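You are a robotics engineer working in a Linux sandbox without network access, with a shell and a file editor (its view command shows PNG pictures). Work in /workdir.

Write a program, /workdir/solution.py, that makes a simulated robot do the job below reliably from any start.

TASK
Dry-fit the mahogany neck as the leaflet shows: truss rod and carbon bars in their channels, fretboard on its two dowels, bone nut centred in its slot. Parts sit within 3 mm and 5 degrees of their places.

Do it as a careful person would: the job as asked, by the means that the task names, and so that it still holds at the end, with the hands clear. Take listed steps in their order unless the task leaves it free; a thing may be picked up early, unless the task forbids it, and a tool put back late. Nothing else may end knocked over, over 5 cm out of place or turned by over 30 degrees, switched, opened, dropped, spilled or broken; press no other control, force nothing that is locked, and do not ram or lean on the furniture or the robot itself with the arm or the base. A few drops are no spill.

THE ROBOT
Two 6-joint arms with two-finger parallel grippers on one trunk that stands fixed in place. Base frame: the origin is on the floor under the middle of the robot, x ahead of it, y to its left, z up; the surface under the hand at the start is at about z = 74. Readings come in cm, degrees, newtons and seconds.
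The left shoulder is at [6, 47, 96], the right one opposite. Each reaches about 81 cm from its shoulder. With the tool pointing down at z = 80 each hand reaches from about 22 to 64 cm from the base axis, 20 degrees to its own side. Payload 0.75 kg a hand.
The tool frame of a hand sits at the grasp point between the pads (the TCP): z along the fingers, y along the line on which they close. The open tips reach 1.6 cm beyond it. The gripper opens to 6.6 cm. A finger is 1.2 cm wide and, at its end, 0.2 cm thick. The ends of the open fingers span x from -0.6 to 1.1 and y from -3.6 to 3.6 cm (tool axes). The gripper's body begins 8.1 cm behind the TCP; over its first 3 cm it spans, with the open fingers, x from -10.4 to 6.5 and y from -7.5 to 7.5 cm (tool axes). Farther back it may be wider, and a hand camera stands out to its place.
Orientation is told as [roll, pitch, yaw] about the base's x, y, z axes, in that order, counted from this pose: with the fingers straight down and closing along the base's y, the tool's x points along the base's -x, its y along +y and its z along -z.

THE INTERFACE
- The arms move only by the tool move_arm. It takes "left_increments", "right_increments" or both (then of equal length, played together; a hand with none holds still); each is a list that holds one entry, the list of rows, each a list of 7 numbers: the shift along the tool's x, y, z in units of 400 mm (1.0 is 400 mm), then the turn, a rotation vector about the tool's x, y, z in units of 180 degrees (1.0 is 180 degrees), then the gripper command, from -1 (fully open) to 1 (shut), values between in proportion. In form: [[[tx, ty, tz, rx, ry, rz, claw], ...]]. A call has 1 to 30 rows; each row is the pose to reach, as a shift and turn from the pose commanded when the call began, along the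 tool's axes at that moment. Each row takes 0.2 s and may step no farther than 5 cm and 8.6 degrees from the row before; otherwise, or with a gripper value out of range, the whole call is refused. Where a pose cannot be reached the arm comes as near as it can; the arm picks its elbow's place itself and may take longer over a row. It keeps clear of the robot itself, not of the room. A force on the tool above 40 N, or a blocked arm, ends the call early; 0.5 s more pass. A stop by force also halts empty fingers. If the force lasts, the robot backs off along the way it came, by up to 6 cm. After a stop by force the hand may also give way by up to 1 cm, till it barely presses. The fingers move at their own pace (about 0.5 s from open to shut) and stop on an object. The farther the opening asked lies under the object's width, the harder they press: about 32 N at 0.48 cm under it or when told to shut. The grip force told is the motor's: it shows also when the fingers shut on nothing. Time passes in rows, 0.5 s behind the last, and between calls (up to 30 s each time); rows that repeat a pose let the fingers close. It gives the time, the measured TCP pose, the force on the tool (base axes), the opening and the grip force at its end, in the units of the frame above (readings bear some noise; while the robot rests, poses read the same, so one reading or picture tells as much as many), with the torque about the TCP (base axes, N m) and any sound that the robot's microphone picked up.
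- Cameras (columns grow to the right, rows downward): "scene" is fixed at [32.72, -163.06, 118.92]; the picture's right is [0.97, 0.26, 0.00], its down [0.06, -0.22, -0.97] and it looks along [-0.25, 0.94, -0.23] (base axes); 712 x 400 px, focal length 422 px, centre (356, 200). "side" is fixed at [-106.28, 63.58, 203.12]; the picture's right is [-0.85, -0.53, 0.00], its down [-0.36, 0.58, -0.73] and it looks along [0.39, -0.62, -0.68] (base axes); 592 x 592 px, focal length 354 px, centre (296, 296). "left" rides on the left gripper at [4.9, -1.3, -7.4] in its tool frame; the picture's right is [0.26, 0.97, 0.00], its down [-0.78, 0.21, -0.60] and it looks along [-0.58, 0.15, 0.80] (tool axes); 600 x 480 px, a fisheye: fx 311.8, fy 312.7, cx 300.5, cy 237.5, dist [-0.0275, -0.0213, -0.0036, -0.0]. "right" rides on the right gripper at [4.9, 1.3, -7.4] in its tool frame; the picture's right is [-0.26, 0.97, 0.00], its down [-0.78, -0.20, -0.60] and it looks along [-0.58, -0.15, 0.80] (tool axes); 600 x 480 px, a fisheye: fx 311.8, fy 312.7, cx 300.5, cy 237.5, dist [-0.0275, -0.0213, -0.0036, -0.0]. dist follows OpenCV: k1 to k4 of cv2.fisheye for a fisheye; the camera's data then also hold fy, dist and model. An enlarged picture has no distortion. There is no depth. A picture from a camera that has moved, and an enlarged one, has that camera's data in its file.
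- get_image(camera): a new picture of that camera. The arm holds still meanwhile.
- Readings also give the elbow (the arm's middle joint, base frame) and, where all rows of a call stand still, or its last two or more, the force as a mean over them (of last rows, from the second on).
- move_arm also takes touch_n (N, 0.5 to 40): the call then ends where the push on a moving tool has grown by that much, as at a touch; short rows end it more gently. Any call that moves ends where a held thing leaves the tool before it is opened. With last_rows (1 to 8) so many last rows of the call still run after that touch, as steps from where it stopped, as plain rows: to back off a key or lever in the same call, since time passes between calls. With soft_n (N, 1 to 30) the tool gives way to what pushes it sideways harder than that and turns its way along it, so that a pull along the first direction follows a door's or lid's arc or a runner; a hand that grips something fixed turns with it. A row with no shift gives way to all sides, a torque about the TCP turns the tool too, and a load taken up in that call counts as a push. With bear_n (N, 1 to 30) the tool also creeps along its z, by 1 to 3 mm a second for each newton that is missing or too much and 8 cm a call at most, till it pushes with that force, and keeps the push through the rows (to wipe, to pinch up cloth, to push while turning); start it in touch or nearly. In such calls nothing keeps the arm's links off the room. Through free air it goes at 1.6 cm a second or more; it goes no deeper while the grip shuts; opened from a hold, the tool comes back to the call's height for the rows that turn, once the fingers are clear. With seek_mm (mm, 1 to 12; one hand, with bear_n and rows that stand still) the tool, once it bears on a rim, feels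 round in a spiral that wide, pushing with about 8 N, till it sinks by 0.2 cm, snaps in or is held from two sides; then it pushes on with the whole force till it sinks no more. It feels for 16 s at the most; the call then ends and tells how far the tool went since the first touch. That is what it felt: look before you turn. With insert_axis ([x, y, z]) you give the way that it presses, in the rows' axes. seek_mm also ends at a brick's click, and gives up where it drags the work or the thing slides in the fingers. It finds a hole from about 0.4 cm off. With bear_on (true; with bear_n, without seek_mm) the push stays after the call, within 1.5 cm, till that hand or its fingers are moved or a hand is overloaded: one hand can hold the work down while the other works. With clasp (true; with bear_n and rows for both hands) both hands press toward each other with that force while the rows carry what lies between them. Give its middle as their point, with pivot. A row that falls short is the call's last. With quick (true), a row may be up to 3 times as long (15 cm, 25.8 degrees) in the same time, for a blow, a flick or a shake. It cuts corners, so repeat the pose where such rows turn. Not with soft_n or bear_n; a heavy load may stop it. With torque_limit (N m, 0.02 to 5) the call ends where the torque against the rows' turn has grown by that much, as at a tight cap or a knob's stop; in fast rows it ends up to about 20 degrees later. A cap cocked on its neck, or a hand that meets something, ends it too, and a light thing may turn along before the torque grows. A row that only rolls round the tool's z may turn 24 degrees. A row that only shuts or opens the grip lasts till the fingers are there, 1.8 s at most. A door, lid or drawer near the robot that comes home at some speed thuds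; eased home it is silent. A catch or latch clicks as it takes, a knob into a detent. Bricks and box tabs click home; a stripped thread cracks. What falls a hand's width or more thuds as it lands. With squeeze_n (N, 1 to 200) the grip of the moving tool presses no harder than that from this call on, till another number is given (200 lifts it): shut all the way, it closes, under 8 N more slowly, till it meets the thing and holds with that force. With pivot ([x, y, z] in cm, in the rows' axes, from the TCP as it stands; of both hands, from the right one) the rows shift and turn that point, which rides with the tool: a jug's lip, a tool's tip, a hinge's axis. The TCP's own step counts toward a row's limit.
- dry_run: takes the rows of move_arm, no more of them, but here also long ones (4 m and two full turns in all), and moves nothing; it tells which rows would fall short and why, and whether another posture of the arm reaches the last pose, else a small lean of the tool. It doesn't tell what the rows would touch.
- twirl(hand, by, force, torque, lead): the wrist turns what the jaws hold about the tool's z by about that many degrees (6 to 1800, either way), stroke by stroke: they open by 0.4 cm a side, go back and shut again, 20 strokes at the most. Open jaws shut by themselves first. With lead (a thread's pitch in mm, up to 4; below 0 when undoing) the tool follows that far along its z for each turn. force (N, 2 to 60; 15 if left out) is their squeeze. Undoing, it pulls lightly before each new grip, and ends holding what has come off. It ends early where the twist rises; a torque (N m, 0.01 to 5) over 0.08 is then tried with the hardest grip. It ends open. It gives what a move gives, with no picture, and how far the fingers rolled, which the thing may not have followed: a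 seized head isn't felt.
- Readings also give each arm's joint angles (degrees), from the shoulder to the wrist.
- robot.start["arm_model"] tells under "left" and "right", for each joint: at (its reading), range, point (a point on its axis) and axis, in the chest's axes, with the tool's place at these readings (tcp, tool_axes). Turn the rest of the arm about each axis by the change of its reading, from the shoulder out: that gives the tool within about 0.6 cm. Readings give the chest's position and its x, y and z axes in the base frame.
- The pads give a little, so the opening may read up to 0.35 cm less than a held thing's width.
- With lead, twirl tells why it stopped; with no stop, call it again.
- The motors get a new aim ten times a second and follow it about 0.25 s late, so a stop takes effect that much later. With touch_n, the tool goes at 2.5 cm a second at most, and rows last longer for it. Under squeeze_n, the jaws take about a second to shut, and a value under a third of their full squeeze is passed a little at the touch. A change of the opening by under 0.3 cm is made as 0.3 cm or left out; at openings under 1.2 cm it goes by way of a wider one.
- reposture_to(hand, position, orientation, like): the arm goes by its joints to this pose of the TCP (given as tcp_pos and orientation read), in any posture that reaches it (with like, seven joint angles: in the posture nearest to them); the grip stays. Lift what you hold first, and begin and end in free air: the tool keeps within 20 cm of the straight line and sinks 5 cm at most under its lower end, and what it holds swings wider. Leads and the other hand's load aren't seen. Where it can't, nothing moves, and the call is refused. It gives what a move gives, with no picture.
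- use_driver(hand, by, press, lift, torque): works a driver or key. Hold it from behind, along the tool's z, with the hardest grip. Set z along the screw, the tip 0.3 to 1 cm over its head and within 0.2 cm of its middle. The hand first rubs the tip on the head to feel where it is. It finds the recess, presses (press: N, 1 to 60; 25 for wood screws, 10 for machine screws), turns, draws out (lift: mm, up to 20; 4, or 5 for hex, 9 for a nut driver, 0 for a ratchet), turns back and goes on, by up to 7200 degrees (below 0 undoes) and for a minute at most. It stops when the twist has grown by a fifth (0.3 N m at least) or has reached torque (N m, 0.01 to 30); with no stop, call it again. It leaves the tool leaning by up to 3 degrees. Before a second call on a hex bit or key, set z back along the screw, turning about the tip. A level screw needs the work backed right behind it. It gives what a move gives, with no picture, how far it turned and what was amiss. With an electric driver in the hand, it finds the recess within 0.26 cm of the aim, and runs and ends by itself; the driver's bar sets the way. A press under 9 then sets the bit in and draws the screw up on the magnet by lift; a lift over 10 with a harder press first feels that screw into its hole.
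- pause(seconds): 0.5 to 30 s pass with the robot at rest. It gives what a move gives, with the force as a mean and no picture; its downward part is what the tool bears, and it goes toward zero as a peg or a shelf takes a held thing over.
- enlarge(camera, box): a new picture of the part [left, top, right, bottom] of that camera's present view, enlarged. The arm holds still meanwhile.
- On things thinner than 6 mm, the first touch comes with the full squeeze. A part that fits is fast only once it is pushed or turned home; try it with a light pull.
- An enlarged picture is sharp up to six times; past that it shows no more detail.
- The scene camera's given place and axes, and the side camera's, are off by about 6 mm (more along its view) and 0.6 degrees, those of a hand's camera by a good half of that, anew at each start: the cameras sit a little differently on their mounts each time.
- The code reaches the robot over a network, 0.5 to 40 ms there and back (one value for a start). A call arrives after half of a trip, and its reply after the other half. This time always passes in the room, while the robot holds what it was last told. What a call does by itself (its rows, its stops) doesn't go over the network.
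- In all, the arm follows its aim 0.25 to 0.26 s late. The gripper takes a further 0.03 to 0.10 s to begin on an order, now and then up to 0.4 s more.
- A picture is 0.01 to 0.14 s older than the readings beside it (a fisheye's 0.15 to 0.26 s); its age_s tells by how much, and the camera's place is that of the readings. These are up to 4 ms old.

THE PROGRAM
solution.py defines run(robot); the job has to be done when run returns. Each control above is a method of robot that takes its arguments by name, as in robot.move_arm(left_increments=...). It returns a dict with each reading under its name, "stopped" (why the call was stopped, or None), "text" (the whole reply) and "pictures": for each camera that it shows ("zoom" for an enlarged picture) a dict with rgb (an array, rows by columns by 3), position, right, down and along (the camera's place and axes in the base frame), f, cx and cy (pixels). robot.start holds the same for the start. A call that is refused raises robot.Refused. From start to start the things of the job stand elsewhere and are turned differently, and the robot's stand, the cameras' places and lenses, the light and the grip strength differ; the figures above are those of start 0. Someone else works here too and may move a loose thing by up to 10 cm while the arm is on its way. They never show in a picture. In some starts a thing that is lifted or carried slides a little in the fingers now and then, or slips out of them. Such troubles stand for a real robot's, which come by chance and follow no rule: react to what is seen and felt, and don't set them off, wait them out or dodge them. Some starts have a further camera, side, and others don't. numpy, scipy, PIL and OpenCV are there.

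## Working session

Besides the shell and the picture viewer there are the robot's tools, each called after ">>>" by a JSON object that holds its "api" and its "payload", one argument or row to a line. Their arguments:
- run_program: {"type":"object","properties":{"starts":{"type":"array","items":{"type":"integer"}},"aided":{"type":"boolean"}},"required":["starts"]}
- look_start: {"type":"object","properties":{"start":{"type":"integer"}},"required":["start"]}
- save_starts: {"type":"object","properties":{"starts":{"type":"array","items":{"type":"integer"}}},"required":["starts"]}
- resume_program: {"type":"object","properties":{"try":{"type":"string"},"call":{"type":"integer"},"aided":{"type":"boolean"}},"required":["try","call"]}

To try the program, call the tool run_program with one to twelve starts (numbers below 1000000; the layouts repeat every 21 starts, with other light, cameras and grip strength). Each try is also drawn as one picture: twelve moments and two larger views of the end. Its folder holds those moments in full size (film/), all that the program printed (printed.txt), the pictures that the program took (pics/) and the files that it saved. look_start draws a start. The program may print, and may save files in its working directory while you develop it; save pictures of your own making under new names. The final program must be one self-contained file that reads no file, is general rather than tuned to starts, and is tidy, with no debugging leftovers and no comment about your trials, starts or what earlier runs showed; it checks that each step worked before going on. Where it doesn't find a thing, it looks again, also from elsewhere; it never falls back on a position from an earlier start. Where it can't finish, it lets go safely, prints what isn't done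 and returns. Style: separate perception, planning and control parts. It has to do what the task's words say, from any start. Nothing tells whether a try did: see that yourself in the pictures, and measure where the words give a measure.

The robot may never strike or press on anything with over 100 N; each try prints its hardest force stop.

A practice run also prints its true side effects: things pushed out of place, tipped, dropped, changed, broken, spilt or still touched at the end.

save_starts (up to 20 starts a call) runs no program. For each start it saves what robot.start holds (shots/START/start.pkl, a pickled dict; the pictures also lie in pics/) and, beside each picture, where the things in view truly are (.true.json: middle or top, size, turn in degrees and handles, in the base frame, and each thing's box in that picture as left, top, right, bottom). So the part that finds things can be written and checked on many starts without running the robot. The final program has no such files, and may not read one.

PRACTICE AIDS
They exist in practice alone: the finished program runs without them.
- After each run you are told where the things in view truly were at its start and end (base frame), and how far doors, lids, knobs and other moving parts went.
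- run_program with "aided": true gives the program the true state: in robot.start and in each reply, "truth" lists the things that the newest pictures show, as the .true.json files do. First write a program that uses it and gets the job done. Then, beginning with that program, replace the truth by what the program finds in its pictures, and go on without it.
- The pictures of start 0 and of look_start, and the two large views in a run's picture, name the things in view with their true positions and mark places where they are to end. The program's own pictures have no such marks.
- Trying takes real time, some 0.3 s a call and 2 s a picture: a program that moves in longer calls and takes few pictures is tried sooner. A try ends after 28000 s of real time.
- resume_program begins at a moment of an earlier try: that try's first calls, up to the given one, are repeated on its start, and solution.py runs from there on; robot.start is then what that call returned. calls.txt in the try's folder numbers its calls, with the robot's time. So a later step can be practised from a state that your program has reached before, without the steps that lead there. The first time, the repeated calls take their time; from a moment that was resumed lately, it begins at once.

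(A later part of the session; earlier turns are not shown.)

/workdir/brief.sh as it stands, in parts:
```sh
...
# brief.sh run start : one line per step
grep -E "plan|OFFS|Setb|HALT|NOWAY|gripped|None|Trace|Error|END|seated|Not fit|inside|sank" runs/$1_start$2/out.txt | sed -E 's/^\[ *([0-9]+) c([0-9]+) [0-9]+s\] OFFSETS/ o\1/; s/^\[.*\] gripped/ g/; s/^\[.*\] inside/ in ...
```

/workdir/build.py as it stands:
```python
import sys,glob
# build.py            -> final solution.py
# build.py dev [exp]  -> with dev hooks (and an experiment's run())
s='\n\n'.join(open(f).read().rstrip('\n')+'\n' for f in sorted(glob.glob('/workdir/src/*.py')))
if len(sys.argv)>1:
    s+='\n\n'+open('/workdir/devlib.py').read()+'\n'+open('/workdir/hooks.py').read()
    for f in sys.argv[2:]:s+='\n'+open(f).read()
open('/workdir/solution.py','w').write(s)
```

```bash
cd /workdir; export OPENBLAS_NUM_THREADS=1; cat > mockall.sh <<'E'
#!/bin/bash
# mockall.sh layouts...
export OPENBLAS_NUM_THREADS=1;mkdir -p /tmp/m
echo $@ | tr ' ' '\n' | xargs -P2 -I{} sh -c 'timeout 250 python3 mock.py {} quiet > /tmp/m/{}.txt 2>&1'
for i in $@; do echo "L$i $(tail -n1 /tmp/m/$i.txt | sed 's/.*seated//; s/, //g' | cut -c1-100) $(grep -E 'room 0.[0-3]|Setb|RAKE|PULL' /tmp/m/$i.txt | sed -E 's/^\[[^]]*\] //' | tr '\n' ';' | cut -c1-90) $(grep -E "plan ${P:-nut}" /tmp/m/$i.txt | sed -E 's/^.*plan [a-z]+ //; s/ tip .* z / /; s/ q .*//; s/([[ (-])0\./\1./g' | tr '\n' ';')"; done | cut -c1-200
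E
chmod +x mockall.sh; ./mockall.sh 0 1 2 4 5 6 8 16 17 20 3 18
```

```text
L0  [1111111] room 0.27; left cost 1.9 [.06 .5 -.86] y [1 0 .07];
L1  [1111111] RAKE 3.2 left;room 0.3; left cost 2.3 [-.14 .17 -.98] y [.99 0 -.14];
L2  [1111111] RAKE 1.3 right;room 0.12; right cost 3.5 [-.05 .71 -.71] y [1 0 -.07];
L4  [1111111] PULL 6.9 right;RAKE 1.0 right;room 0.27; left cost 1.8 [.06 .5 -.86] y [1 0 .07];
L5  [1111111] RAKE 2.8 right;room 0.12; right cost 3.8 [-.05 .62 -.79] y [1 0 -.07];
L6  [1111111] RAKE 1.6 right;room 0.24; left cost 1.0 [0 .5 -.87] y [1 0 0];left cost .7 [0 0 -1] y [1 0 0];
L8  [1111111] RAKE 3.1 right;room 0.27; left cost 2.3 [.06 .5 -.86] y [1 0 .07];
L16  [1111111] RAKE 3.0 right;RAKE 2.0 left;room 0.27; right cost 3.0 [.05 .62 -.79] y [1 0 .07];
L17  [1111111] RAKE 2.0 right;room 0.3; left cost 3.4 [.05 .71 -.71] y [1 0 .07];
L20  [1111111] room 0.3; left cost 2.5 [.06 .5 -.86] y [1 0 .07];
L3  [1111111] room 0.24; right cost 1.4 [0 -.5 -.87] y [1 0 0];
L18  [1111111] room 0.27; right cost 3.1 [.04 .77 -.64] y [1 0 .07];
```

```bash
cd /workdir; ls resume.txt 2>/dev/null; python3 build.py dev; cp -r src src_bak_038
```

```text
(no output)
```

>>> {"api": "run_program", "payload": {
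  "starts": [85,86,87,89,90,94,95,96,100,101,102,104],
  "aided": true
}}

```text
start 85: the program ran to its end; ended at 1649 s after 996 calls; force stops 0; side effects: none; picture: runs/038_start85/film.png
truly, at the start (base frame, cm): blue truss rod middle [44.2, -4.9, 75.8], turned -94.0 degrees; carbon bar middle [35.9, -4.2, 75.7], turned -94.0 degrees; carbon bar middle [40.1, -4.6, 75.7], turned -94.0 degrees; dotted fretboard middle [64.9, 6.5, 75.7], turned -92.0 degrees; black dowel middle [31.3, 26.9, 74.9], turned 118.0 degrees; black dowel middle [29.8, 5.8, 74.9], turned -135.0 degrees; bone top nut middle [60.1, 15.7, 74.6], turned -104.0 degrees; rod rest middle [40.1, -4.6, 74.8], turned -94.0 degrees; dowel block middle [39.5, 29.0, 75.0], turned -90.0 degrees; mahogany neck middle [53.0, 4.6, 76.0], turned -90.0 degrees; gold speed knob middle [37.7, -37.3, 76.5], turned 90.0 degrees; gold speed knob middle [43.5, -37.3, 76.5], turned 90.0 degrees; fretboard rest middle [64.9, 6.5, 74.7], turned -92.0 degrees; thumbwheel post middle [49.3, -37.5, 76.5], turned 90.0 degrees; gold speed knob middle [37.7, -42.5, 76.5], turned 90.0 degrees; tailpiece stud middle [54.5, -37.5, 76.3], turned 90.0 degrees
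truly, at the end (base frame, cm): blue truss rod middle [53.0, -5.9, 76.6], turned -90.0 degrees; carbon bar middle [54.1, -4.0, 76.7], turned -90.0 degrees; carbon bar middle [51.9, -4.0, 76.7], turned -90.0 degrees; dotted fretboard middle [52.9, -4.1, 77.4], turned -90.0 degrees; black dowel middle [54.2, 17.7, 76.8], turned -166.0 degrees; bone top nut middle [53.0, 19.8, 77.4], turned 0.0 degrees; gold speed knob middle [37.7, -42.5, 76.5], turned 90.0 degrees; gold speed knob middle [37.7, -37.3, 76.5], turned 90.0 degrees; gold speed knob middle [37.7, -47.7, 76.5], turned 90.0 degrees; cream switch tip middle [43.5, -42.5, 77.0], turned 90.0 degrees; gold speed knob middle [43.5, -37.3, 76.5], turned 90.0 degrees; knurled switch nut middle [43.5, -47.7, 76.7], turned 90.0 degrees; dowel block middle [39.5, 29.0, 75.0], turned -90.0 degrees; thumbwheel post middle [49.3, -37.5, 76.5], turned 90.0 degrees; thumbwheel post middle [49.3, -42.5, 76.5], turned 90.0 degrees; cream switch ring middle [49.3, -47.7, 76.6], turned -90.0 degrees
truly, parts that move: brown pickup box right lid wing turns from 90 (shut) to 0 (open) degrees: 0 at the start, 0 to 0 on the way, 0 at the end; brown pickup box lid flap turns from 90 (shut) to 0 (open) degrees: 0 at the start, 0 to 0 on the way, 0 at the end; brown pickup box lid turns from 90 (shut) to 0 (open) degrees: 0 at the start, 0 to 0 on the way, 0 at the end; brown pickup box right back ear turns from 90 (shut) to 0 (open) degrees: 0 at the start, 0 to 0 on the way, 0 at the end; brown pickup box left lid wing turns from 90 (shut) to 0 (open) degrees: 0 at the start, 0 to 0 on the way, 0 at the end

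start 86: the program ran to its end; ended at 1874 s after 1191 calls; force stops 0; side effects: none; picture: runs/038_start86/film.png
truly, at the start (base frame, cm): blue truss rod middle [47.9, -20.5, 75.8], turned -83.0 degrees; carbon bar middle [39.5, -21.5, 75.7], turned -83.0 degrees; carbon bar middle [43.7, -21.0, 75.7], turned -83.0 degrees; dotted fretboard middle [67.8, -23.9, 75.7], turned -90.0 degrees; black dowel middle [49.8, 11.0, 74.9], turned 37.0 degrees; black dowel middle [45.9, 6.0, 74.9], turned 60.0 degrees; bone top nut middle [41.6, -19.4, 74.6], turned 109.0 degrees; dowel block middle [41.4, 11.6, 75.0], turned -97.0 degrees; rod rest middle [43.7, -21.0, 74.8], turned -83.0 degrees; mahogany neck middle [58.0, -15.4, 76.0], turned -90.0 degrees; brown pickup box lid flap middle [54.5, 31.2, 74.1], turned to 0.0 degrees (shut 90.0, open 0.0); brown pickup box right lid wing middle [43.2, 40.7, 74.1], turned to 0.0 degrees (shut 90.0, open 0.0)
truly, at the end (base frame, cm): blue truss rod middle [58.0, -25.8, 76.6], turned -90.0 degrees; carbon bar middle [56.9, -23.9, 76.7], turned -90.0 degrees; carbon bar middle [59.1, -24.0, 76.7], turned -90.0 degrees; dotted fretboard middle [57.9, -24.0, 77.4], turned -90.0 degrees; bone top nut middle [58.0, -0.2, 77.4], turned 0.0 degrees; brown pickup box right lid wing middle [43.2, 40.7, 74.1], turned to 0.0 degrees (shut 90.0, open 0.0); brown pickup box right back ear middle [42.2, 51.4, 74.1], turned to 0.0 degrees (shut 90.0, open 0.0); gold speed knob middle [42.7, -57.3, 76.5], turned 90.0 degrees; rod rest middle [43.7, -21.0, 74.8], turned -83.0 degrees; gold speed knob middle [42.7, -62.5, 76.5], turned 90.0 degrees; gold speed knob middle [48.5, -57.3, 76.5], turned 90.0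 degrees; brown pickup box right side middle [42.2, 62.2, 74.1], turned to 0.0 degrees (shut 90.0, open 0.0); brown pickup box lid middle [54.5, 41.1, 74.1], turned to 0.0 degrees (shut 90.0, open 0.0); cream switch tip middle [48.5, -62.5, 77.0], turned 90.0 degrees; brown pickup box lid flap middle [54.5, 31.2, 74.1], turned to 0.0 degrees (shut 90.0, open 0.0); gold speed knob middle [42.7, -67.7, 76.5], turned 90.0 degrees
truly, parts that move: brown pickup box lid flap turns from 90 (shut) to 0 (open) degrees: 0 at the start, 0 to 0 on the way, 0 at the end; brown pickup box right lid wing turns from 90 (shut) to 0 (open) degrees: 0 at the start, 0 to 0 on the way, 0 at the end; brown pickup box right back ear turns from 90 (shut) to 0 (open) degrees: 0 at the start, 0 to 0 on the way, 0 at the end; brown pickup box right side turns from 90 (shut) to 0 (open) degrees: 0 at the start, 0 to 0 on the way, 0 at the end; brown pickup box lid turns from 90 (shut) to 0 (open) degrees: 0 at the start, 0 to 0 on the way, 0 at the end; brown pickup box back wall turns from 90 (shut) to 0 (open) degrees: -0 at the start, -0 to -0 on the way, -0 at the end; brown pickup box left lid wing turns from 90 (shut) to 0 (open) degrees: 0 at the start, 0 to 0 on the way, 0 at the end; brown pickup box left back ear turns from 90 (shut) to 0 (open) degrees: 0 at the start, 0 to 0 on the way, 0 at the end

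start 87: the program ran to its end; ended at 2207 s after 1495 calls; force stops 0; side effects: none; picture: runs/038_start87/film.png
truly, at the start (base frame, cm): blue truss rod middle [37.6, -26.8, 75.8], turned -83.0 degrees; carbon bar middle [29.3, -27.8, 75.7], turned -83.0 degrees; carbon bar middle [33.5, -27.3, 75.7], turned -83.0 degrees; dotted fretboard middle [60.4, -31.2, 75.7], turned -87.0 degrees; black dowel middle [53.9, -1.7, 74.9], turned -90.0 degrees; black dowel middle [41.4, 2.2, 74.9], turned 89.0 degrees; bone top nut middle [29.3, 12.9, 74.6], turned 49.0 degrees; dowel block middle [34.5, 4.0, 75.0], turned -90.0 degrees; rod rest middle [33.5, -27.3, 74.8], turned -83.0 degrees; mahogany neck middle [48.0, -20.4, 76.0], turned -90.0 degrees; brown pickup box lid flap middle [44.5, 26.2, 74.1], turned to 0.0 degrees (shut 90.0, open 0.0); fretboard rest middle [60.4, -31.2, 74.7], turned -87.0 degrees; gold speed knob middle [38.5, -62.3, 76.5], turned 90.0 degrees; gold speed knob middle [32.7, -62.3, 76.5], turned 90.0 degrees; thumbwheel post middle [44.3, -62.5, 76.5], turned 90.0 degrees; tailpiece stud middle [49.5, -62.5, 76.3], turned 90.0 degrees
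truly, at the end (base frame, cm): blue truss rod middle [48.0, -30.9, 76.6], turned -90.0 degrees; carbon bar middle [46.8, -29.0, 76.7], turned -90.0 degrees; carbon bar middle [49.1, -29.0, 76.7], turned -90.0 degrees; dotted fretboard middle [48.0, -29.2, 77.4], turned -90.0 degrees; black dowel middle [49.2, -7.4, 76.8], turned -135.0 degrees; bone top nut middle [47.8, -5.2, 77.4], turned 0.0 degrees; brown pickup box right lid wing middle [33.3, 35.7, 74.1], turned to 0.0 degrees (shut 90.0, open 0.0); brown pickup box right back ear middle [32.2, 46.4, 74.1], turned to 0.0 degrees (shut 90.0, open 0.0); rod rest middle [33.5, -27.3, 74.8], turned -83.0 degrees; brown pickup box right side middle [32.2, 57.2, 74.1], turned to 0.0 degrees (shut 90.0, open 0.0); brown pickup box lid middle [44.5, 36.0, 74.1], turned to 0.0 degrees (shut 90.0, open 0.0); brown pickup box back wall middle [44.5, 46.3, 74.1], turned to -0.0 degrees (shut 90.0, open 0.0); gold speed knob middle [32.7, -62.3, 76.5], turned 90.0 degrees; brown pickup box lid flap middle [44.5, 26.2, 74.1], turned to 0.0 degrees (shut 90.0, open 0.0); gold speed knob middle [38.5, -62.3, 76.5], turned 90.0 degrees; brown pickup box middle [44.5, 57.2, 74.1], turned -180.0 degrees
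truly, parts that move: brown pickup box lid flap turns from 90 (shut) to 0 (open) degrees: 0 at the start, 0 to 0 on the way, 0 at the end; brown pickup box right lid wing turns from 90 (shut) to 0 (open) degrees: 0 at the start, 0 to 0 on the way, 0 at the end; brown pickup box right back ear turns from 90 (shut) to 0 (open) degrees: 0 at the start, 0 to 0 on the way, 0 at the end; brown pickup box right side turns from 90 (shut) to 0 (open) degrees: 0 at the start, 0 to 0 on the way, 0 at the end; brown pickup box lid turns from 90 (shut) to 0 (open) degrees: 0 at the start, 0 to 0 on the way, 0 at the end; brown pickup box back wall turns from 90 (shut) to 0 (open) degrees: -0 at the start, -0 to -0 on the way, -0 at the end; brown pickup box left lid wing turns from 90 (shut) to 0 (open) degrees: 0 at the start, 0 to 0 on the way, 0 at the end; brown pickup box left back ear turns from 90 (shut) to 0 (open) degrees: 0 at the start, 0 to 0 on the way, 0 at the end

start 89: the program ran to its end; ended at 1840 s after 1124 calls; force stops 0; side effects: none; picture: runs/038_start89/film.png
truly, at the start (base frame, cm): blue truss rod middle [49.9, -21.6, 75.8], turned -93.0 degrees; carbon bar middle [41.5, -21.2, 75.7], turned -93.0 degrees; carbon bar middle [45.7, -21.4, 75.7], turned -93.0 degrees; dotted fretboard middle [69.4, -21.9, 75.7], turned -90.0 degrees; black dowel middle [37.0, 18.0, 74.9], turned 50.0 degrees; black dowel middle [52.6, 5.7, 74.9], turned 41.0 degrees; bone top nut middle [47.7, -10.8, 75.5], turned -96.0 degrees; dowel block middle [44.5, 9.0, 75.0], turned -90.0 degrees; rod rest middle [45.7, -21.4, 74.8], turned -93.0 degrees; gold speed knob middle [42.7, -57.3, 76.5], turned 90.0 degrees; gold speed knob middle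 [48.5, -57.3, 76.5], turned 90.0 degrees; mahogany neck middle [58.0, -15.4, 76.0], turned -90.0 degrees; gold speed knob middle [42.7, -62.5, 76.5], turned 90.0 degrees; cream switch tip middle [48.5, -62.5, 77.0], turned 90.0 degrees; gold speed knob middle [42.7, -67.7, 76.5], turned 90.0 degrees; hardware board middle [55.5, -62.5, 75.4], turned -90.0 degrees
truly, at the end (base frame, cm): blue truss rod middle [58.0, -26.0, 76.6], turned -90.0 degrees; carbon bar middle [56.9, -24.1, 76.7], turned -90.0 degrees; carbon bar middle [59.2, -24.1, 76.7], turned -90.0 degrees; dotted fretboard middle [58.0, -24.2, 77.4], turned -90.0 degrees; bone top nut middle [57.8, -0.3, 77.4], turned 0.0 degrees; brown pickup box right lid wing middle [43.3, 40.7, 74.1], turned to 0.0 degrees (shut 90.0, open 0.0); brown pickup box right back ear middle [42.2, 51.4, 74.1], turned to 0.0 degrees (shut 90.0, open 0.0); gold speed knob middle [42.7, -57.3, 76.5], turned 90.0 degrees; rod rest middle [45.5, -21.4, 74.8], turned -93.0 degrees; gold speed knob middle [42.7, -62.5, 76.5], turned 90.0 degrees; gold speed knob middle [48.5, -57.3, 76.5], turned 90.0 degrees; brown pickup box right side middle [42.2, 62.2, 74.1], turned to 0.0 degrees (shut 90.0, open 0.0); brown pickup box lid middle [54.5, 41.0, 74.1], turned to 0.0 degrees (shut 90.0, open 0.0); brown pickup box lid flap middle [54.5, 31.2, 74.1], turned to 0.0 degrees (shut 90.0, open 0.0); cream switch tip middle [48.5, -62.5, 77.0], turned 90.0 degrees; brown pickup box back wall middle [54.5, 51.3, 74.1], turned to -0.0 degrees (shut 90.0, open 0.0)
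truly, parts that move: brown pickup box right lid wing turns from 90 (shut) to 0 (open) degrees: 0 at the start, 0 to 0 on the way, 0 at the end; brown pickup box right back ear turns from 90 (shut) to 0 (open) degrees: 0 at the start, 0 to 0 on the way, 0 at the end; brown pickup box right side turns from 90 (shut) to 0 (open) degrees: 0 at the start, 0 to 0 on the way, 0 at the end; brown pickup box lid turns from 90 (shut) to 0 (open) degrees: 0 at the start, 0 to 0 on the way, 0 at the end; brown pickup box lid flap turns from 90 (shut) to 0 (open) degrees: 0 at the start, 0 to 0 on the way, 0 at the end; brown pickup box back wall turns from 90 (shut) to 0 (open) degrees: -0 at the start, -0 to -0 on the way, -0 at the end; brown pickup box left lid wing turns from 90 (shut) to 0 (open) degrees: 0 at the start, 0 to 0 on the way, 0 at the end

start 90: the program ran to its end; ended at 1949 s after 1265 calls; force stops 0; side effects: none; picture: runs/038_start90/film.png
truly, at the start (base frame, cm): blue truss rod middle [41.5, -3.3, 75.8], turned -91.0 degrees; carbon bar middle [33.1, -3.2, 75.7], turned -91.0 degrees; carbon bar middle [37.3, -3.2, 75.7], turned -91.0 degrees; dotted fretboard middle [64.1, -2.0, 75.7], turned -91.0 degrees; black dowel middle [45.4, 20.0, 74.9], turned 20.0 degrees; black dowel middle [32.9, 19.4, 74.9], turned -76.0 degrees; bone top nut middle [62.0, 11.3, 76.6], turned -54.0 degrees; dowel block middle [39.5, 29.0, 75.0], turned -90.0 degrees; rod rest middle [37.3, -3.2, 74.8], turned -91.0 degrees; mahogany neck middle [53.0, 4.6, 76.0], turned -90.0 degrees; gold speed knob middle [37.7, -37.3, 76.5], turned 90.0 degrees; gold speed knob middle [43.5, -37.3, 76.5], turned 90.0 degrees; brown pickup box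 lid flap middle [49.5, 51.2, 74.1], turned to 0.0 degrees (shut 90.0, open 0.0); fretboard rest middle [64.1, -2.0, 74.7], turned -91.0 degrees; gold speed knob middle [37.7, -42.5, 76.5], turned 90.0 degrees; cream switch tip middle [43.5, -42.5, 77.0], turned 90.0 degrees
truly, at the end (base frame, cm): blue truss rod middle [52.9, -6.0, 76.6], turned -90.0 degrees; carbon bar middle [54.1, -3.9, 76.7], turned -90.0 degrees; carbon bar middle [51.9, -3.9, 76.7], turned -90.0 degrees; dotted fretboard middle [64.1, -2.0, 75.7], turned -91.0 degrees; black dowel middle [33.1, 16.7, 74.9], turned -46.0 degrees; bone top nut middle [62.0, 11.3, 76.6], turned -54.0 degrees; gold speed knob middle [37.7, -37.3, 76.5], turned 90.0 degrees; gold speed knob middle [37.7, -42.5, 76.5], turned 90.0 degrees; gold speed knob middle [37.7, -47.7, 76.5], turned 90.0 degrees; cream switch tip middle [43.5, -42.5, 77.0], turned 90.0 degrees; gold speed knob middle [43.5, -37.3, 76.5], turned 90.0 degrees; knurled switch nut middle [43.5, -47.7, 76.7], turned 90.0 degrees; dowel block middle [39.5, 29.0, 75.0], turned -90.0 degrees; thumbwheel post middle [49.3, -37.5, 76.5], turned 90.0 degrees; thumbwheel post middle [49.3, -42.5, 76.5], turned 90.0 degrees; cream switch ring middle [49.3, -47.7, 76.6], turned -90.0 degrees
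truly, parts that move: brown pickup box lid flap turns from 90 (shut) to 0 (open) degrees: 0 at the start, 0 to 0 on the way, 0 at the end; brown pickup box right lid wing turns from 90 (shut) to 0 (open) degrees: 0 at the start, 0 to 0 on the way, 0 at the end; brown pickup box lid turns from 90 (shut) to 0 (open) degrees: 0 at the start, 0 to 0 on the way, 0 at the end; brown pickup box right back ear turns from 90 (shut) to 0 (open) degrees: 0 at the start, 0 to 0 on the way, 0 at the end; brown pickup box left lid wing turns from 90 (shut) to 0 (open) degrees: 0 at the start, 0 to 0 on the way, 0 at the end; brown pickup box back wall turns from 90 (shut) to 0 (open) degrees: -0 at the start, -0 to -0 on the way, -0 at the end

start 94: the program ran to its end; ended at 1392 s after 939 calls; force stops 0; side effects: none; picture: runs/038_start94/film.png
truly, at the start (base frame, cm): blue truss rod middle [37.0, -22.4, 75.8], turned -94.0 degrees; carbon bar middle [28.6, -21.8, 75.7], turned -94.0 degrees; carbon bar middle [32.8, -22.1, 75.7], turned -94.0 degrees; dotted fretboard middle [60.1, -20.1, 75.7], turned -91.0 degrees; black dowel middle [36.0, 16.4, 74.9], turned 151.0 degrees; black dowel middle [41.8, -7.9, 74.9], turned -42.0 degrees; bone top nut middle [28.6, 5.3, 74.6], turned 103.0 degrees; dowel block middle [34.5, 9.0, 75.0], turned -90.0 degrees; mahogany neck middle [48.0, -15.4, 76.0], turned -90.0 degrees; rod rest middle [32.8, -22.1, 74.8], turned -94.0 degrees; brown pickup box lid flap middle [44.5, 31.2, 74.1], turned to 0.0 degrees (shut 90.0, open 0.0); fretboard rest middle [60.1, -20.1, 74.7], turned -91.0 degrees; gold speed knob middle [38.5, -57.3, 76.5], turned 90.0 degrees; gold speed knob middle [32.7, -57.3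, 76.5], turned 90.0 degrees; thumbwheel post middle [44.3, -57.5, 76.5], turned 90.0 degrees; brown pickup box right lid wing middle [33.3, 40.7, 74.1], turned to 0.0 degrees (shut 90.0, open 0.0)
truly, at the end (base frame, cm): blue truss rod middle [48.0, -25.8, 76.6], turned -90.0 degrees; carbon bar middle [46.8, -23.9, 76.7], turned -90.0 degrees; carbon bar middle [49.1, -24.0, 76.7], turned -90.0 degrees; dotted fretboard middle [48.0, -24.1, 77.4], turned -90.0 degrees; black dowel middle [49.2, -2.3, 76.8], turned -135.0 degrees; bone top nut middle [47.9, -0.2, 77.4], turned 0.0 degrees; brown pickup box right lid wing middle [33.3, 40.7, 74.1], turned to 0.0 degrees (shut 90.0, open 0.0); brown pickup box right back ear middle [32.2, 51.4, 74.1], turned to 0.0 degrees (shut 90.0, open 0.0); gold speed knob middle [32.7, -57.3, 76.5], turned 90.0 degrees; gold speed knob middle [38.5, -57.3, 76.5], turned 90.0 degrees; rod rest middle [32.8, -22.1, 74.8], turned -94.0 degrees; brown pickup box lid middle [44.5, 41.0, 74.1], turned to 0.0 degrees (shut 90.0, open 0.0); gold speed knob middle [32.7, -62.5, 76.5], turned 90.0 degrees; brown pickup box lid flap middle [44.5, 31.2, 74.1], turned to 0.0 degrees (shut 90.0, open 0.0); cream switch tip middle [38.5, -62.5, 77.0], turned 90.0 degrees; thumbwheel post middle [44.3, -57.5, 76.5], turned 90.0 degrees
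truly, parts that move: brown pickup box lid flap turns from 90 (shut) to 0 (open) degrees: 0 at the start, 0 to 0 on the way, 0 at the end; brown pickup box right lid wing turns from 90 (shut) to 0 (open) degrees: 0 at the start, 0 to 0 on the way, 0 at the end; brown pickup box right back ear turns from 90 (shut) to 0 (open) degrees: 0 at the start, 0 to 0 on the way, 0 at the end; brown pickup box lid turns from 90 (shut) to 0 (open) degrees: 0 at the start, 0 to 0 on the way, 0 at the end; brown pickup box back wall turns from 90 (shut) to 0 (open) degrees: -0 at the start, -0 to -0 on the way, -0 at the end; brown pickup box right side turns from 90 (shut) to 0 (open) degrees: 0 at the start, 0 to 0 on the way, 0 at the end; brown pickup box left lid wing turns from 90 (shut) to 0 (open) degrees: 0 at the start, 0 to 0 on the way, 0 at the end; brown pickup box left back ear turns from 90 (shut) to 0 (open) degrees: 0 at the start, 0 to 0 on the way, 0 at the end

start 95: the program ran to its end; ended at 3149 s after 2191 calls; force stops 0; side effects: none; picture: runs/038_start95/film.png
truly, at the start (base frame, cm): blue truss rod middle [40.7, -27.0, 75.8], turned -90.0 degrees; carbon bar middle [32.3, -26.9, 75.7], turned -90.0 degrees; carbon bar middle [36.5, -27.0, 75.7], turned -90.0 degrees; dotted fretboard middle [59.9, -32.1, 75.7], turned -90.0 degrees; black dowel middle [36.2, 14.3, 74.9], turned -35.0 degrees; black dowel middle [38.3, 0.4, 74.9], turned -84.0 degrees; bone top nut middle [26.9, -9.8, 74.6], turned -92.0 degrees; dowel block middle [33.1, 0.1, 75.0], turned -72.0 degrees; rod rest middle [36.5, -27.0, 74.8], turned -90.0 degrees; mahogany neck middle [48.0, -20.4, 76.0], turned -90.0 degrees; brown pickup box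 lid flap middle [44.5, 26.2, 74.1], turned to 0.0 degrees (shut 90.0, open 0.0); brown pickup box right lid wing middle [33.3, 35.7, 74.1], turned to 0.0 degrees (shut 90.0, open 0.0); brown pickup box lid middle [44.5, 36.0, 74.1], turned to 0.0 degrees (shut 90.0, open 0.0); fretboard rest middle [59.9, -32.1, 74.7], turned -90.0 degrees
truly, at the end (base frame, cm): blue truss rod middle [48.0, -30.8, 76.6], turned -90.0 degrees; carbon bar middle [46.8, -28.8, 76.7], turned -90.0 degrees; carbon bar middle [49.1, -28.9, 76.7], turned -90.0 degrees; dotted fretboard middle [59.8, -32.0, 75.7], turned -90.0 degrees; black dowel middle [40.0, -12.2, 74.3], turned -130.0 degrees; bone top nut middle [26.9, -9.8, 74.6], turned -92.0 degrees; brown pickup box right back ear middle [32.2, 46.4, 74.1], turned to 0.0 degrees (shut 90.0, open 0.0); brown pickup box right lid wing middle [33.3, 35.7, 74.1], turned to 0.0 degrees (shut 90.0, open 0.0); rod rest middle [36.6, -26.9, 74.8], turned -90.0 degrees; brown pickup box right side middle [32.2, 57.2, 74.1], turned to 0.0 degrees (shut 90.0, open 0.0); brown pickup box lid middle [44.5, 36.0, 74.1], turned to 0.0 degrees (shut 90.0, open 0.0); brown pickup box back wall middle [44.5, 46.3, 74.1], turned to -0.0 degrees (shut 90.0, open 0.0); gold speed knob middle [32.7, -62.3, 76.5], turned 90.0 degrees; gold speed knob middle [38.5, -62.3, 76.5], turned 90.0 degrees; brown pickup box lid flap middle [44.5, 26.2, 74.1], turned to 0.0 degrees (shut 90.0, open 0.0); brown pickup box middle [44.5, 57.2, 74.1], turned -180.0 degrees
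truly, parts that move: brown pickup box lid flap turns from 90 (shut) to 0 (open) degrees: 0 at the start, 0 to 0 on the way, 0 at the end; brown pickup box right lid wing turns from 90 (shut) to 0 (open) degrees: 0 at the start, 0 to 0 on the way, 0 at the end; brown pickup box lid turns from 90 (shut) to 0 (open) degrees: 0 at the start, 0 to 0 on the way, 0 at the end; brown pickup box right back ear turns from 90 (shut) to 0 (open) degrees: 0 at the start, 0 to 0 on the way, 0 at the end; brown pickup box right side turns from 90 (shut) to 0 (open) degrees: 0 at the start, 0 to 0 on the way, 0 at the end; brown pickup box back wall turns from 90 (shut) to 0 (open) degrees: -0 at the start, -0 to -0 on the way, -0 at the end; brown pickup box left lid wing turns from 90 (shut) to 0 (open) degrees: 0 at the start, 0 to 0 on the way, 0 at the end

start 96: the program ran to its end; ended at 1480 s after 969 calls; force stops 0; side effects: none; picture: runs/038_start96/film.png
truly, at the start (base frame, cm): blue truss rod middle [38.2, -22.5, 75.8], turned -94.0 degrees; carbon bar middle [29.8, -21.9, 75.7], turned -94.0 degrees; carbon bar middle [34.0, -22.2, 75.7], turned -94.0 degrees; dotted fretboard middle [59.3, -24.1, 75.7], turned -93.0 degrees; black dowel middle [38.4, 3.1, 74.9], turned 45.0 degrees; black dowel middle [36.4, -16.9, 74.9], turned -69.0 degrees; bone top nut middle [27.7, -18.9, 74.6], turned -154.0 degrees; dowel block middle [34.5, 9.0, 75.0], turned -90.0 degrees; mahogany neck middle [48.0, -15.4, 76.0], turned -90.0 degrees; rod rest middle [34.0, -22.2, 74.8], turned -94.0 degrees; gold speed knob middle [38.5, -57.3, 76.5], turned 90.0 degrees; gold speed knob middle [32.7, -57.3, 76.5], turned 90.0 degrees; thumbwheel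 post middle [44.3, -57.5, 76.5], turned 90.0 degrees; cream switch tip middle [38.5, -62.5, 77.0], turned 90.0 degrees; gold speed knob middle [32.7, -62.5, 76.5], turned 90.0 degrees; thumbwheel post middle [44.3, -62.5, 76.5], turned 90.0 degrees
truly, at the end (base frame, cm): blue truss rod middle [48.0, -25.8, 76.6], turned -90.0 degrees; carbon bar middle [46.9, -23.9, 76.7], turned -90.0 degrees; carbon bar middle [49.1, -24.0, 76.7], turned -90.0 degrees; dotted fretboard middle [47.9, -23.9, 77.4], turned -90.0 degrees; black dowel middle [49.2, -2.2, 77.0], turned 7.0 degrees; bone top nut middle [47.9, -0.1, 77.4], turned 180.0 degrees; brown pickup box right lid wing middle [33.3, 40.7, 74.1], turned to 0.0 degrees (shut 90.0, open 0.0); brown pickup box right back ear middle [32.2, 51.4, 74.1], turned to 0.0 degrees (shut 90.0, open 0.0); gold speed knob middle [32.7, -57.3, 76.5], turned 90.0 degrees; rod rest middle [34.1, -22.2, 74.8], turned -94.0 degrees; brown pickup box lid middle [44.5, 41.0, 74.1], turned to 0.0 degrees (shut 90.0, open 0.0); gold speed knob middle [38.5, -57.3, 76.5], turned 90.0 degrees; brown pickup box lid flap middle [44.5, 31.2, 74.1], turned to 0.0 degrees (shut 90.0, open 0.0); gold speed knob middle [32.7, -62.5, 76.5], turned 90.0 degrees; brown pickup box back wall middle [44.5, 51.3, 74.1], turned to -0.0 degrees (shut 90.0, open 0.0); brown pickup box right side middle [32.2, 62.2, 74.1], turned to 0.0 degrees (shut 90.0, open 0.0)
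truly, parts that move: brown pickup box right lid wing turns from 90 (shut) to 0 (open) degrees: 0 at the start, 0 to 0 on the way, 0 at the end; brown pickup box right back ear turns from 90 (shut) to 0 (open) degrees: 0 at the start, 0 to 0 on the way, 0 at the end; brown pickup box lid turns from 90 (shut) to 0 (open) degrees: 0 at the start, 0 to 0 on the way, 0 at the end; brown pickup box lid flap turns from 90 (shut) to 0 (open) degrees: 0 at the start, 0 to 0 on the way, 0 at the end; brown pickup box back wall turns from 90 (shut) to 0 (open) degrees: -0 at the start, -0 to -0 on the way, -0 at the end; brown pickup box right side turns from 90 (shut) to 0 (open) degrees: 0 at the start, 0 to 0 on the way, 0 at the end; brown pickup box left lid wing turns from 90 (shut) to 0 (open) degrees: 0 at the start, 0 to 0 on the way, 0 at the end; brown pickup box left back ear turns from 90 (shut) to 0 (open) degrees: 0 at the start, 0 to 0 on the way, 0 at the end

start 100: the program ran to its end; ended at 1491 s after 1002 calls; force stops 0; side effects: none; picture: runs/038_start100/film.png
truly, at the start (base frame, cm): blue truss rod middle [47.8, -32.7, 75.8], turned -90.0 degrees; carbon bar middle [39.4, -32.8, 75.7], turned -90.0 degrees; carbon bar middle [43.6, -32.7, 75.7], turned -90.0 degrees; dotted fretboard middle [68.1, -19.3, 75.7], turned -89.0 degrees; black dowel middle [35.7, -1.9, 74.9], turned 45.0 degrees; black dowel middle [35.9, 1.2, 74.9], turned -71.0 degrees; bone top nut middle [49.9, 3.9, 74.6], turned 99.0 degrees; dowel block middle [44.5, 4.0, 75.0], turned -90.0 degrees; rod rest middle [43.6, -32.7, 74.8], turned -90.0 degrees; gold speed knob middle [42.7, -62.3, 76.5], turned 90.0 degrees; mahogany neck middle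 [58.0, -20.4, 76.0], turned -90.0 degrees; gold speed knob middle [42.7, -67.5, 76.5], turned 90.0 degrees; tailpiece stud middle [59.5, -62.5, 76.3], turned 90.0 degrees; brown pickup box lid flap middle [54.5, 26.2, 74.1], turned to 0.0 degrees (shut 90.0, open 0.0); gold speed knob middle [42.7, -72.7, 76.5], turned 90.0 degrees; hardware board middle [55.5, -67.5, 75.4], turned -90.0 degrees
truly, at the end (base frame, cm): blue truss rod middle [58.0, -30.9, 76.6], turned -90.0 degrees; carbon bar middle [56.8, -29.0, 76.7], turned -90.0 degrees; carbon bar middle [59.1, -29.1, 76.7], turned -90.0 degrees; dotted fretboard middle [57.9, -29.0, 77.4], turned -90.0 degrees; black dowel middle [59.2, -7.3, 76.8], turned -45.0 degrees; bone top nut middle [58.0, -5.2, 77.4], turned 0.0 degrees; brown pickup box right back ear middle [42.2, 46.4, 74.1], turned to 0.0 degrees (shut 90.0, open 0.0); brown pickup box right lid wing middle [43.3, 35.7, 74.1], turned to 0.0 degrees (shut 90.0, open 0.0); rod rest middle [43.6, -32.7, 74.8], turned -90.0 degrees; brown pickup box right side middle [42.2, 57.2, 74.1], turned to 0.0 degrees (shut 90.0, open 0.0); gold speed knob middle [42.7, -62.3, 76.5], turned 90.0 degrees; brown pickup box lid middle [54.5, 36.0, 74.1], turned to 0.0 degrees (shut 90.0, open 0.0); brown pickup box back wall middle [54.5, 46.3, 74.1], turned to -0.0 degrees (shut 90.0, open 0.0); gold speed knob middle [48.5, -62.3, 76.5], turned 90.0 degrees; gold speed knob middle [42.7, -67.5, 76.5], turned 90.0 degrees; brown pickup box lid flap middle [54.5, 26.2, 74.1], turned to 0.0 degrees (shut 90.0, open 0.0)
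truly, parts that move: brown pickup box lid flap turns from 90 (shut) to 0 (open) degrees: 0 at the start, 0 to 0 on the way, 0 at the end; brown pickup box right back ear turns from 90 (shut) to 0 (open) degrees: 0 at the start, 0 to 0 on the way, 0 at the end; brown pickup box right lid wing turns from 90 (shut) to 0 (open) degrees: 0 at the start, 0 to 0 on the way, 0 at the end; brown pickup box right side turns from 90 (shut) to 0 (open) degrees: 0 at the start, 0 to 0 on the way, 0 at the end; brown pickup box lid turns from 90 (shut) to 0 (open) degrees: 0 at the start, 0 to 0 on the way, 0 at the end; brown pickup box back wall turns from 90 (shut) to 0 (open) degrees: -0 at the start, -0 to -0 on the way, -0 at the end; brown pickup box right front ear turns from 90 (shut) to 0 (open) degrees: -0 at the start, -0 to -0 on the way, -0 at the end; brown pickup box left lid wing turns from 90 (shut) to 0 (open) degrees: 0 at the start, 0 to 0 on the way, 0 at the end

start 101: the program ran to its end; ended at 1363 s after 879 calls; force stops 0; side effects: none; picture: runs/038_start101/film.png
truly, at the start (base frame, cm): blue truss rod middle [47.9, -23.6, 75.8], turned -92.0 degrees; carbon bar middle [39.5, -23.3, 75.7], turned -92.0 degrees; carbon bar middle [43.7, -23.5, 75.7], turned -92.0 degrees; dotted fretboard middle [68.7, -18.7, 75.7], turned -87.0 degrees; black dowel middle [48.8, 19.0, 74.9], turned 64.0 degrees; bone top nut middle [38.1, -0.6, 74.6], turned -157.0 degrees; dowel block middle [44.5, 9.0, 75.0], turned -90.0 degrees; rod rest middle [43.7, -23.5, 74.8], turned -92.0 degrees; brown pickup box lid flap middle [54.5, 31.2, 74.1], turned to 0.0 degrees (shut 90.0, open 0.0); mahogany neck middle [58.0, -15.4, 76.0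], turned -90.0 degrees; brown pickup box right lid wing middle [43.3, 40.7, 74.1], turned to 0.0 degrees (shut 90.0, open 0.0); gold speed knob middle [42.7, -57.3, 76.5], turned 90.0 degrees; gold speed knob middle [48.5, -57.3, 76.5], turned 90.0 degrees
truly, at the end (base frame, cm): blue truss rod middle [58.0, -25.8, 76.6], turned -90.0 degrees; carbon bar middle [56.9, -23.9, 76.7], turned -90.0 degrees; carbon bar middle [59.1, -23.9, 76.7], turned -90.0 degrees; dotted fretboard middle [58.4, -21.4, 77.7], turned -93.0 degrees; black dowel middle [51.0, 11.9, 74.3], turned 52.0 degrees; bone top nut middle [38.1, -0.6, 74.6], turned -157.0 degrees; brown pickup box right lid wing middle [43.3, 40.7, 74.1], turned to 0.0 degrees (shut 90.0, open 0.0); gold speed knob middle [42.7, -57.3, 76.5], turned 90.0 degrees; rod rest middle [44.0, -23.5, 74.8], turned -92.0 degrees; gold speed knob middle [42.7, -62.5, 76.5], turned 90.0 degrees; gold speed knob middle [48.5, -57.3, 76.5], turned 90.0 degrees; brown pickup box right side middle [42.2, 62.2, 74.1], turned to 0.0 degrees (shut 90.0, open 0.0); brown pickup box lid middle [54.5, 41.0, 74.1], turned to 0.0 degrees (shut 90.0, open 0.0); brown pickup box lid flap middle [54.5, 31.2, 74.1], turned to 0.0 degrees (shut 90.0, open 0.0); brown pickup box back wall middle [54.5, 51.3, 74.1], turned to -0.0 degrees (shut 90.0, open 0.0); gold speed knob middle [42.7, -67.7, 76.5], turned 90.0 degrees
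truly, parts that move: brown pickup box lid flap turns from 90 (shut) to 0 (open) degrees: 0 at the start, 0 to 0 on the way, 0 at the end; brown pickup box right lid wing turns from 90 (shut) to 0 (open) degrees: 0 at the start, 0 to 0 on the way, 0 at the end; brown pickup box right back ear turns from 90 (shut) to 0 (open) degrees: 0 at the start, 0 to 0 on the way, 0 at the end; brown pickup box right side turns from 90 (shut) to 0 (open) degrees: 0 at the start, 0 to 0 on the way, 0 at the end; brown pickup box lid turns from 90 (shut) to 0 (open) degrees: 0 at the start, 0 to 0 on the way, 0 at the end; brown pickup box back wall turns from 90 (shut) to 0 (open) degrees: -0 at the start, -0 to -0 on the way, -0 at the end; brown pickup box left lid wing turns from 90 (shut) to 0 (open) degrees: 0 at the start, 0 to 0 on the way, 0 at the end; brown pickup box left back ear turns from 90 (shut) to 0 (open) degrees: 0 at the start, 0 to 0 on the way, 0 at the end

start 102: the program ran to its end; ended at 2217 s after 1498 calls; force stops 0; side effects: none; picture: runs/038_start102/film.png
truly, at the start (base frame, cm): blue truss rod middle [43.8, -20.2, 75.8], turned -87.0 degrees; carbon bar middle [35.5, -20.7, 75.7], turned -87.0 degrees; carbon bar middle [39.7, -20.5, 75.7], turned -87.0 degrees; dotted fretboard middle [63.8, -28.8, 75.7], turned -90.0 degrees; black dowel middle [45.4, 11.9, 74.9], turned 150.0 degrees; black dowel middle [30.0, 7.8, 74.9], turned 160.0 degrees; bone top nut middle [60.7, -12.9, 75.5], turned 82.0 degrees; dowel block middle [39.5, 9.0, 75.0], turned -90.0 degrees; rod rest middle [39.7, -20.5, 74.8], turned -87.0 degrees; mahogany neck middle [53.0, -15.4, 76.0], turned -90.0 degrees; brown pickup box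 lid flap middle [49.5, 31.2, 74.1], turned to 0.0 degrees (shut 90.0, open 0.0); gold speed knob middle [37.7, -57.3, 76.5], turned 90.0 degrees; gold speed knob middle [43.5, -57.3, 76.5], turned 90.0 degrees; thumbwheel post middle [49.3, -57.5, 76.5], turned 90.0 degrees; fretboard rest middle [63.8, -28.8, 74.7], turned -90.0 degrees; brown pickup box right lid wing middle [38.3, 40.7, 74.1], turned to 0.0 degrees (shut 90.0, open 0.0)
truly, at the end (base frame, cm): blue truss rod middle [53.0, -25.9, 76.6], turned -90.0 degrees; carbon bar middle [51.9, -24.0, 76.7], turned -90.0 degrees; carbon bar middle [54.1, -24.1, 76.7], turned -90.0 degrees; dotted fretboard middle [53.0, -24.1, 77.4], turned -90.0 degrees; bone top nut middle [53.1, -0.2, 77.4], turned 0.0 degrees; brown pickup box right lid wing middle [38.3, 40.7, 74.1], turned to 0.0 degrees (shut 90.0, open 0.0); brown pickup box right back ear middle [37.2, 51.4, 74.1], turned to 0.0 degrees (shut 90.0, open 0.0); gold speed knob middle [37.7, -57.3, 76.5], turned 90.0 degrees; gold speed knob middle [43.5, -57.3, 76.5], turned 90.0 degrees; gold speed knob middle [37.7, -62.5, 76.5], turned 90.0 degrees; brown pickup box lid middle [49.5, 41.0, 74.1], turned to 0.0 degrees (shut 90.0, open 0.0); rod rest middle [39.7, -20.5, 74.8], turned -87.0 degrees; brown pickup box right side middle [37.2, 62.2, 74.1], turned to 0.0 degrees (shut 90.0, open 0.0); brown pickup box lid flap middle [49.5, 31.2, 74.1], turned to 0.0 degrees (shut 90.0, open 0.0); brown pickup box back wall middle [49.5, 51.3, 74.1], turned to -0.0 degrees (shut 90.0, open 0.0); thumbwheel post middle [49.3, -57.5, 76.5], turned 90.0 degrees
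truly, parts that move: brown pickup box lid flap turns from 90 (shut) to 0 (open) degrees: 0 at the start, 0 to 0 on the way, 0 at the end; brown pickup box right lid wing turns from 90 (shut) to 0 (open) degrees: 0 at the start, 0 to 0 on the way, 0 at the end; brown pickup box right back ear turns from 90 (shut) to 0 (open) degrees: 0 at the start, 0 to 0 on the way, 0 at the end; brown pickup box lid turns from 90 (shut) to 0 (open) degrees: 0 at the start, 0 to 0 on the way, 0 at the end; brown pickup box right side turns from 90 (shut) to 0 (open) degrees: 0 at the start, 0 to 0 on the way, 0 at the end; brown pickup box back wall turns from 90 (shut) to 0 (open) degrees: -0 at the start, -0 to -0 on the way, -0 at the end; brown pickup box left lid wing turns from 90 (shut) to 0 (open) degrees: 0 at the start, 0 to 0 on the way, 0 at the end; brown pickup box left back ear turns from 90 (shut) to 0 (open) degrees: 0 at the start, 0 to 0 on the way, 0 at the end

start 104: the program ran to its end; ended at 2654 s after 1726 calls; force stops 0; side effects: none; picture: runs/038_start104/film.png
truly, at the start (base frame, cm): blue truss rod middle [39.7, -25.8, 75.8], turned -90.0 degrees; carbon bar middle [31.3, -25.8, 75.7], turned -90.0 degrees; carbon bar middle [35.5, -25.8, 75.7], turned -90.0 degrees; dotted fretboard middle [61.9, -23.3, 75.7], turned -90.0 degrees; black dowel middle [40.5, 10.7, 74.9], turned -55.0 degrees; black dowel middle [26.2, 5.9, 74.9], turned -141.0 degrees; bone top nut middle [34.9, 13.9, 74.6], turned 170.0 degrees; dowel block middle [34.5, 4.0, 75.0], turned -90.0 degrees; brown pickup box lid flap middle [44.5, 26.2, 74.1], turned to 0.0 degrees (shut 90.0, open 0.0); rod rest middle [35.5, -25.8, 74.8], turned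 -90.0 degrees; mahogany neck middle [48.0, -20.4, 76.0], turned -90.0 degrees; brown pickup box right lid wing middle [33.2, 35.7, 74.1], turned to 0.0 degrees (shut 90.0, open 0.0); brown pickup box lid middle [44.5, 36.1, 74.1], turned to 0.0 degrees (shut 90.0, open 0.0); fretboard rest middle [61.9, -23.3, 74.7], turned -90.0 degrees; brown pickup box left lid wing middle [55.7, 35.7, 74.1], turned to 0.0 degrees (shut 90.0, open 0.0)
truly, at the end (base frame, cm): blue truss rod middle [48.0, -30.9, 76.6], turned -90.0 degrees; carbon bar middle [49.2, -29.0, 76.7], turned -90.0 degrees; carbon bar middle [46.9, -29.0, 76.7], turned -90.0 degrees; dotted fretboard middle [48.0, -29.1, 77.4], turned -90.0 degrees; bone top nut middle [28.0, -8.6, 74.6], turned 180.0 degrees; brown pickup box right lid wing middle [33.2, 35.7, 74.1], turned to 0.0 degrees (shut 90.0, open 0.0); brown pickup box right back ear middle [32.2, 46.4, 74.1], turned to 0.0 degrees (shut 90.0, open 0.0); rod rest middle [35.5, -25.8, 74.8], turned -90.0 degrees; brown pickup box right side middle [32.2, 57.2, 74.1], turned to 0.0 degrees (shut 90.0, open 0.0); brown pickup box lid middle [44.5, 36.1, 74.1], turned to 0.0 degrees (shut 90.0, open 0.0); brown pickup box back wall middle [44.5, 46.4, 74.1], turned to -0.0 degrees (shut 90.0, open 0.0); gold speed knob middle [32.7, -62.3, 76.5], turned 90.0 degrees; brown pickup box lid flap middle [44.5, 26.2, 74.1], turned to 0.0 degrees (shut 90.0, open 0.0); gold speed knob middle [38.5, -62.3, 76.5], turned 90.0 degrees; brown pickup box middle [44.5, 57.2, 74.1], turned -180.0 degrees; gold speed knob middle [32.7, -67.5, 76.5], turned 90.0 degrees
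truly, parts that move: brown pickup box lid flap turns from 90 (shut) to 0 (open) degrees: 0 at the start, 0 to 0 on the way, 0 at the end; brown pickup box right lid wing turns from 90 (shut) to 0 (open) degrees: 0 at the start, 0 to 0 on the way, 0 at the end; brown pickup box lid turns from 90 (shut) to 0 (open) degrees: 0 at the start, 0 to 0 on the way, 0 at the end; brown pickup box left lid wing turns from 90 (shut) to 0 (open) degrees: 0 at the start, 0 to 0 on the way, 0 at the end; brown pickup box right back ear turns from 90 (shut) to 0 (open) degrees: 0 at the start, 0 to 0 on the way, 0 at the end; brown pickup box right side turns from 90 (shut) to 0 (open) degrees: 0 at the start, 0 to 0 on the way, 0 at the end; brown pickup box back wall turns from 90 (shut) to 0 (open) degrees: -0 at the start, -0 to -0 on the way, -0 at the end; brown pickup box left back ear turns from 90 (shut) to 0 (open) degrees: 0 at the start, 0 to 0 on the way, 0 at the end
```

```bash
cd /workdir; for s in 85 86 87 89 90 94 95 96 100 101 102 104; do echo "$s: $(grep -E 'Setb|HALT|seated\.|Not fit|Error' runs/038_start$s/out.txt | sed -E 's/^\[ *([0-9]+) c[0-9]+ [0-9]+s\]/\1/; s/Setback: the //' | cut -c1-90 | tr '\n' '|')"; done; cat > c.sh <<'E'
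#!/bin/bash
# c.sh run start pattern : compact log lines
grep -E "$3" runs/$1_start$2/out.txt | sed -E 's/^\[ *([0-9]+) (c[0-9]+) [0-9]+s\]/\1 \2/; s/sup ([^/]*)[^(]*/\1 /; s/^ +land[^s]*//; s/ +sank//g; s/([[ (-])0\./\1./g; s/measure /m /; s/ d \[.*\] w/ w/' | cut -c1-${4:-160}
E
chmod +x c.sh
```

```text
85: All parts are seated.|
86: nut is gripped too low.|All parts are seated.|
87: nut does not go in.|All parts are seated.|
89: All parts are seated.|
90: 74 HALT right row 4 (right hand): the held thing left the tool; the commanded pose is now |right arm stopped: stopped in row 4 (right hand): the held thing left the tool; the comman|219 HALT right  [-5.5, -4.0, 2.0] ['right hand out of reach, approached as far as the arm |right arm stopped: right hand out of reach, approached as far as the arm can.|dowel is not where it should be.|      land 48/3 19/-19 14/-10Not fitted: dowel, fretboard, nut.|
94: nut is gripped too low.|All parts are seated.|
95: carbon bar does not go in.|fretboard does not go in.|fretboard does not go in.|      land 10/-44 51/-41 32/47 11/-20Not fitted: fretboard, nut.|
96: All parts are seated.|
100: Setback: there is no way for the left hand.|All parts are seated.|
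101: 52 HALT right row 5 (right hand): the held thing left the tool; the commanded pose is now |right arm stopped: stopped in row 5 (right hand): the held thing left the tool; the comman|241 HALT right row 9 (right hand): the held thing left the tool; the commanded pose is now|right arm stopped: stopped in row 9 (right hand): the held thing left the tool; the comman|neck was not found.|Not fitted: fretboard, nut.|
102: fretboard does not go in.|nut is gripped too low.|All parts are seated.|
104: nut is gripped too low.|nut does not go in.|nut does not go in.|      land 18/-61 25/8 7/10Not fitted: nut.|
```

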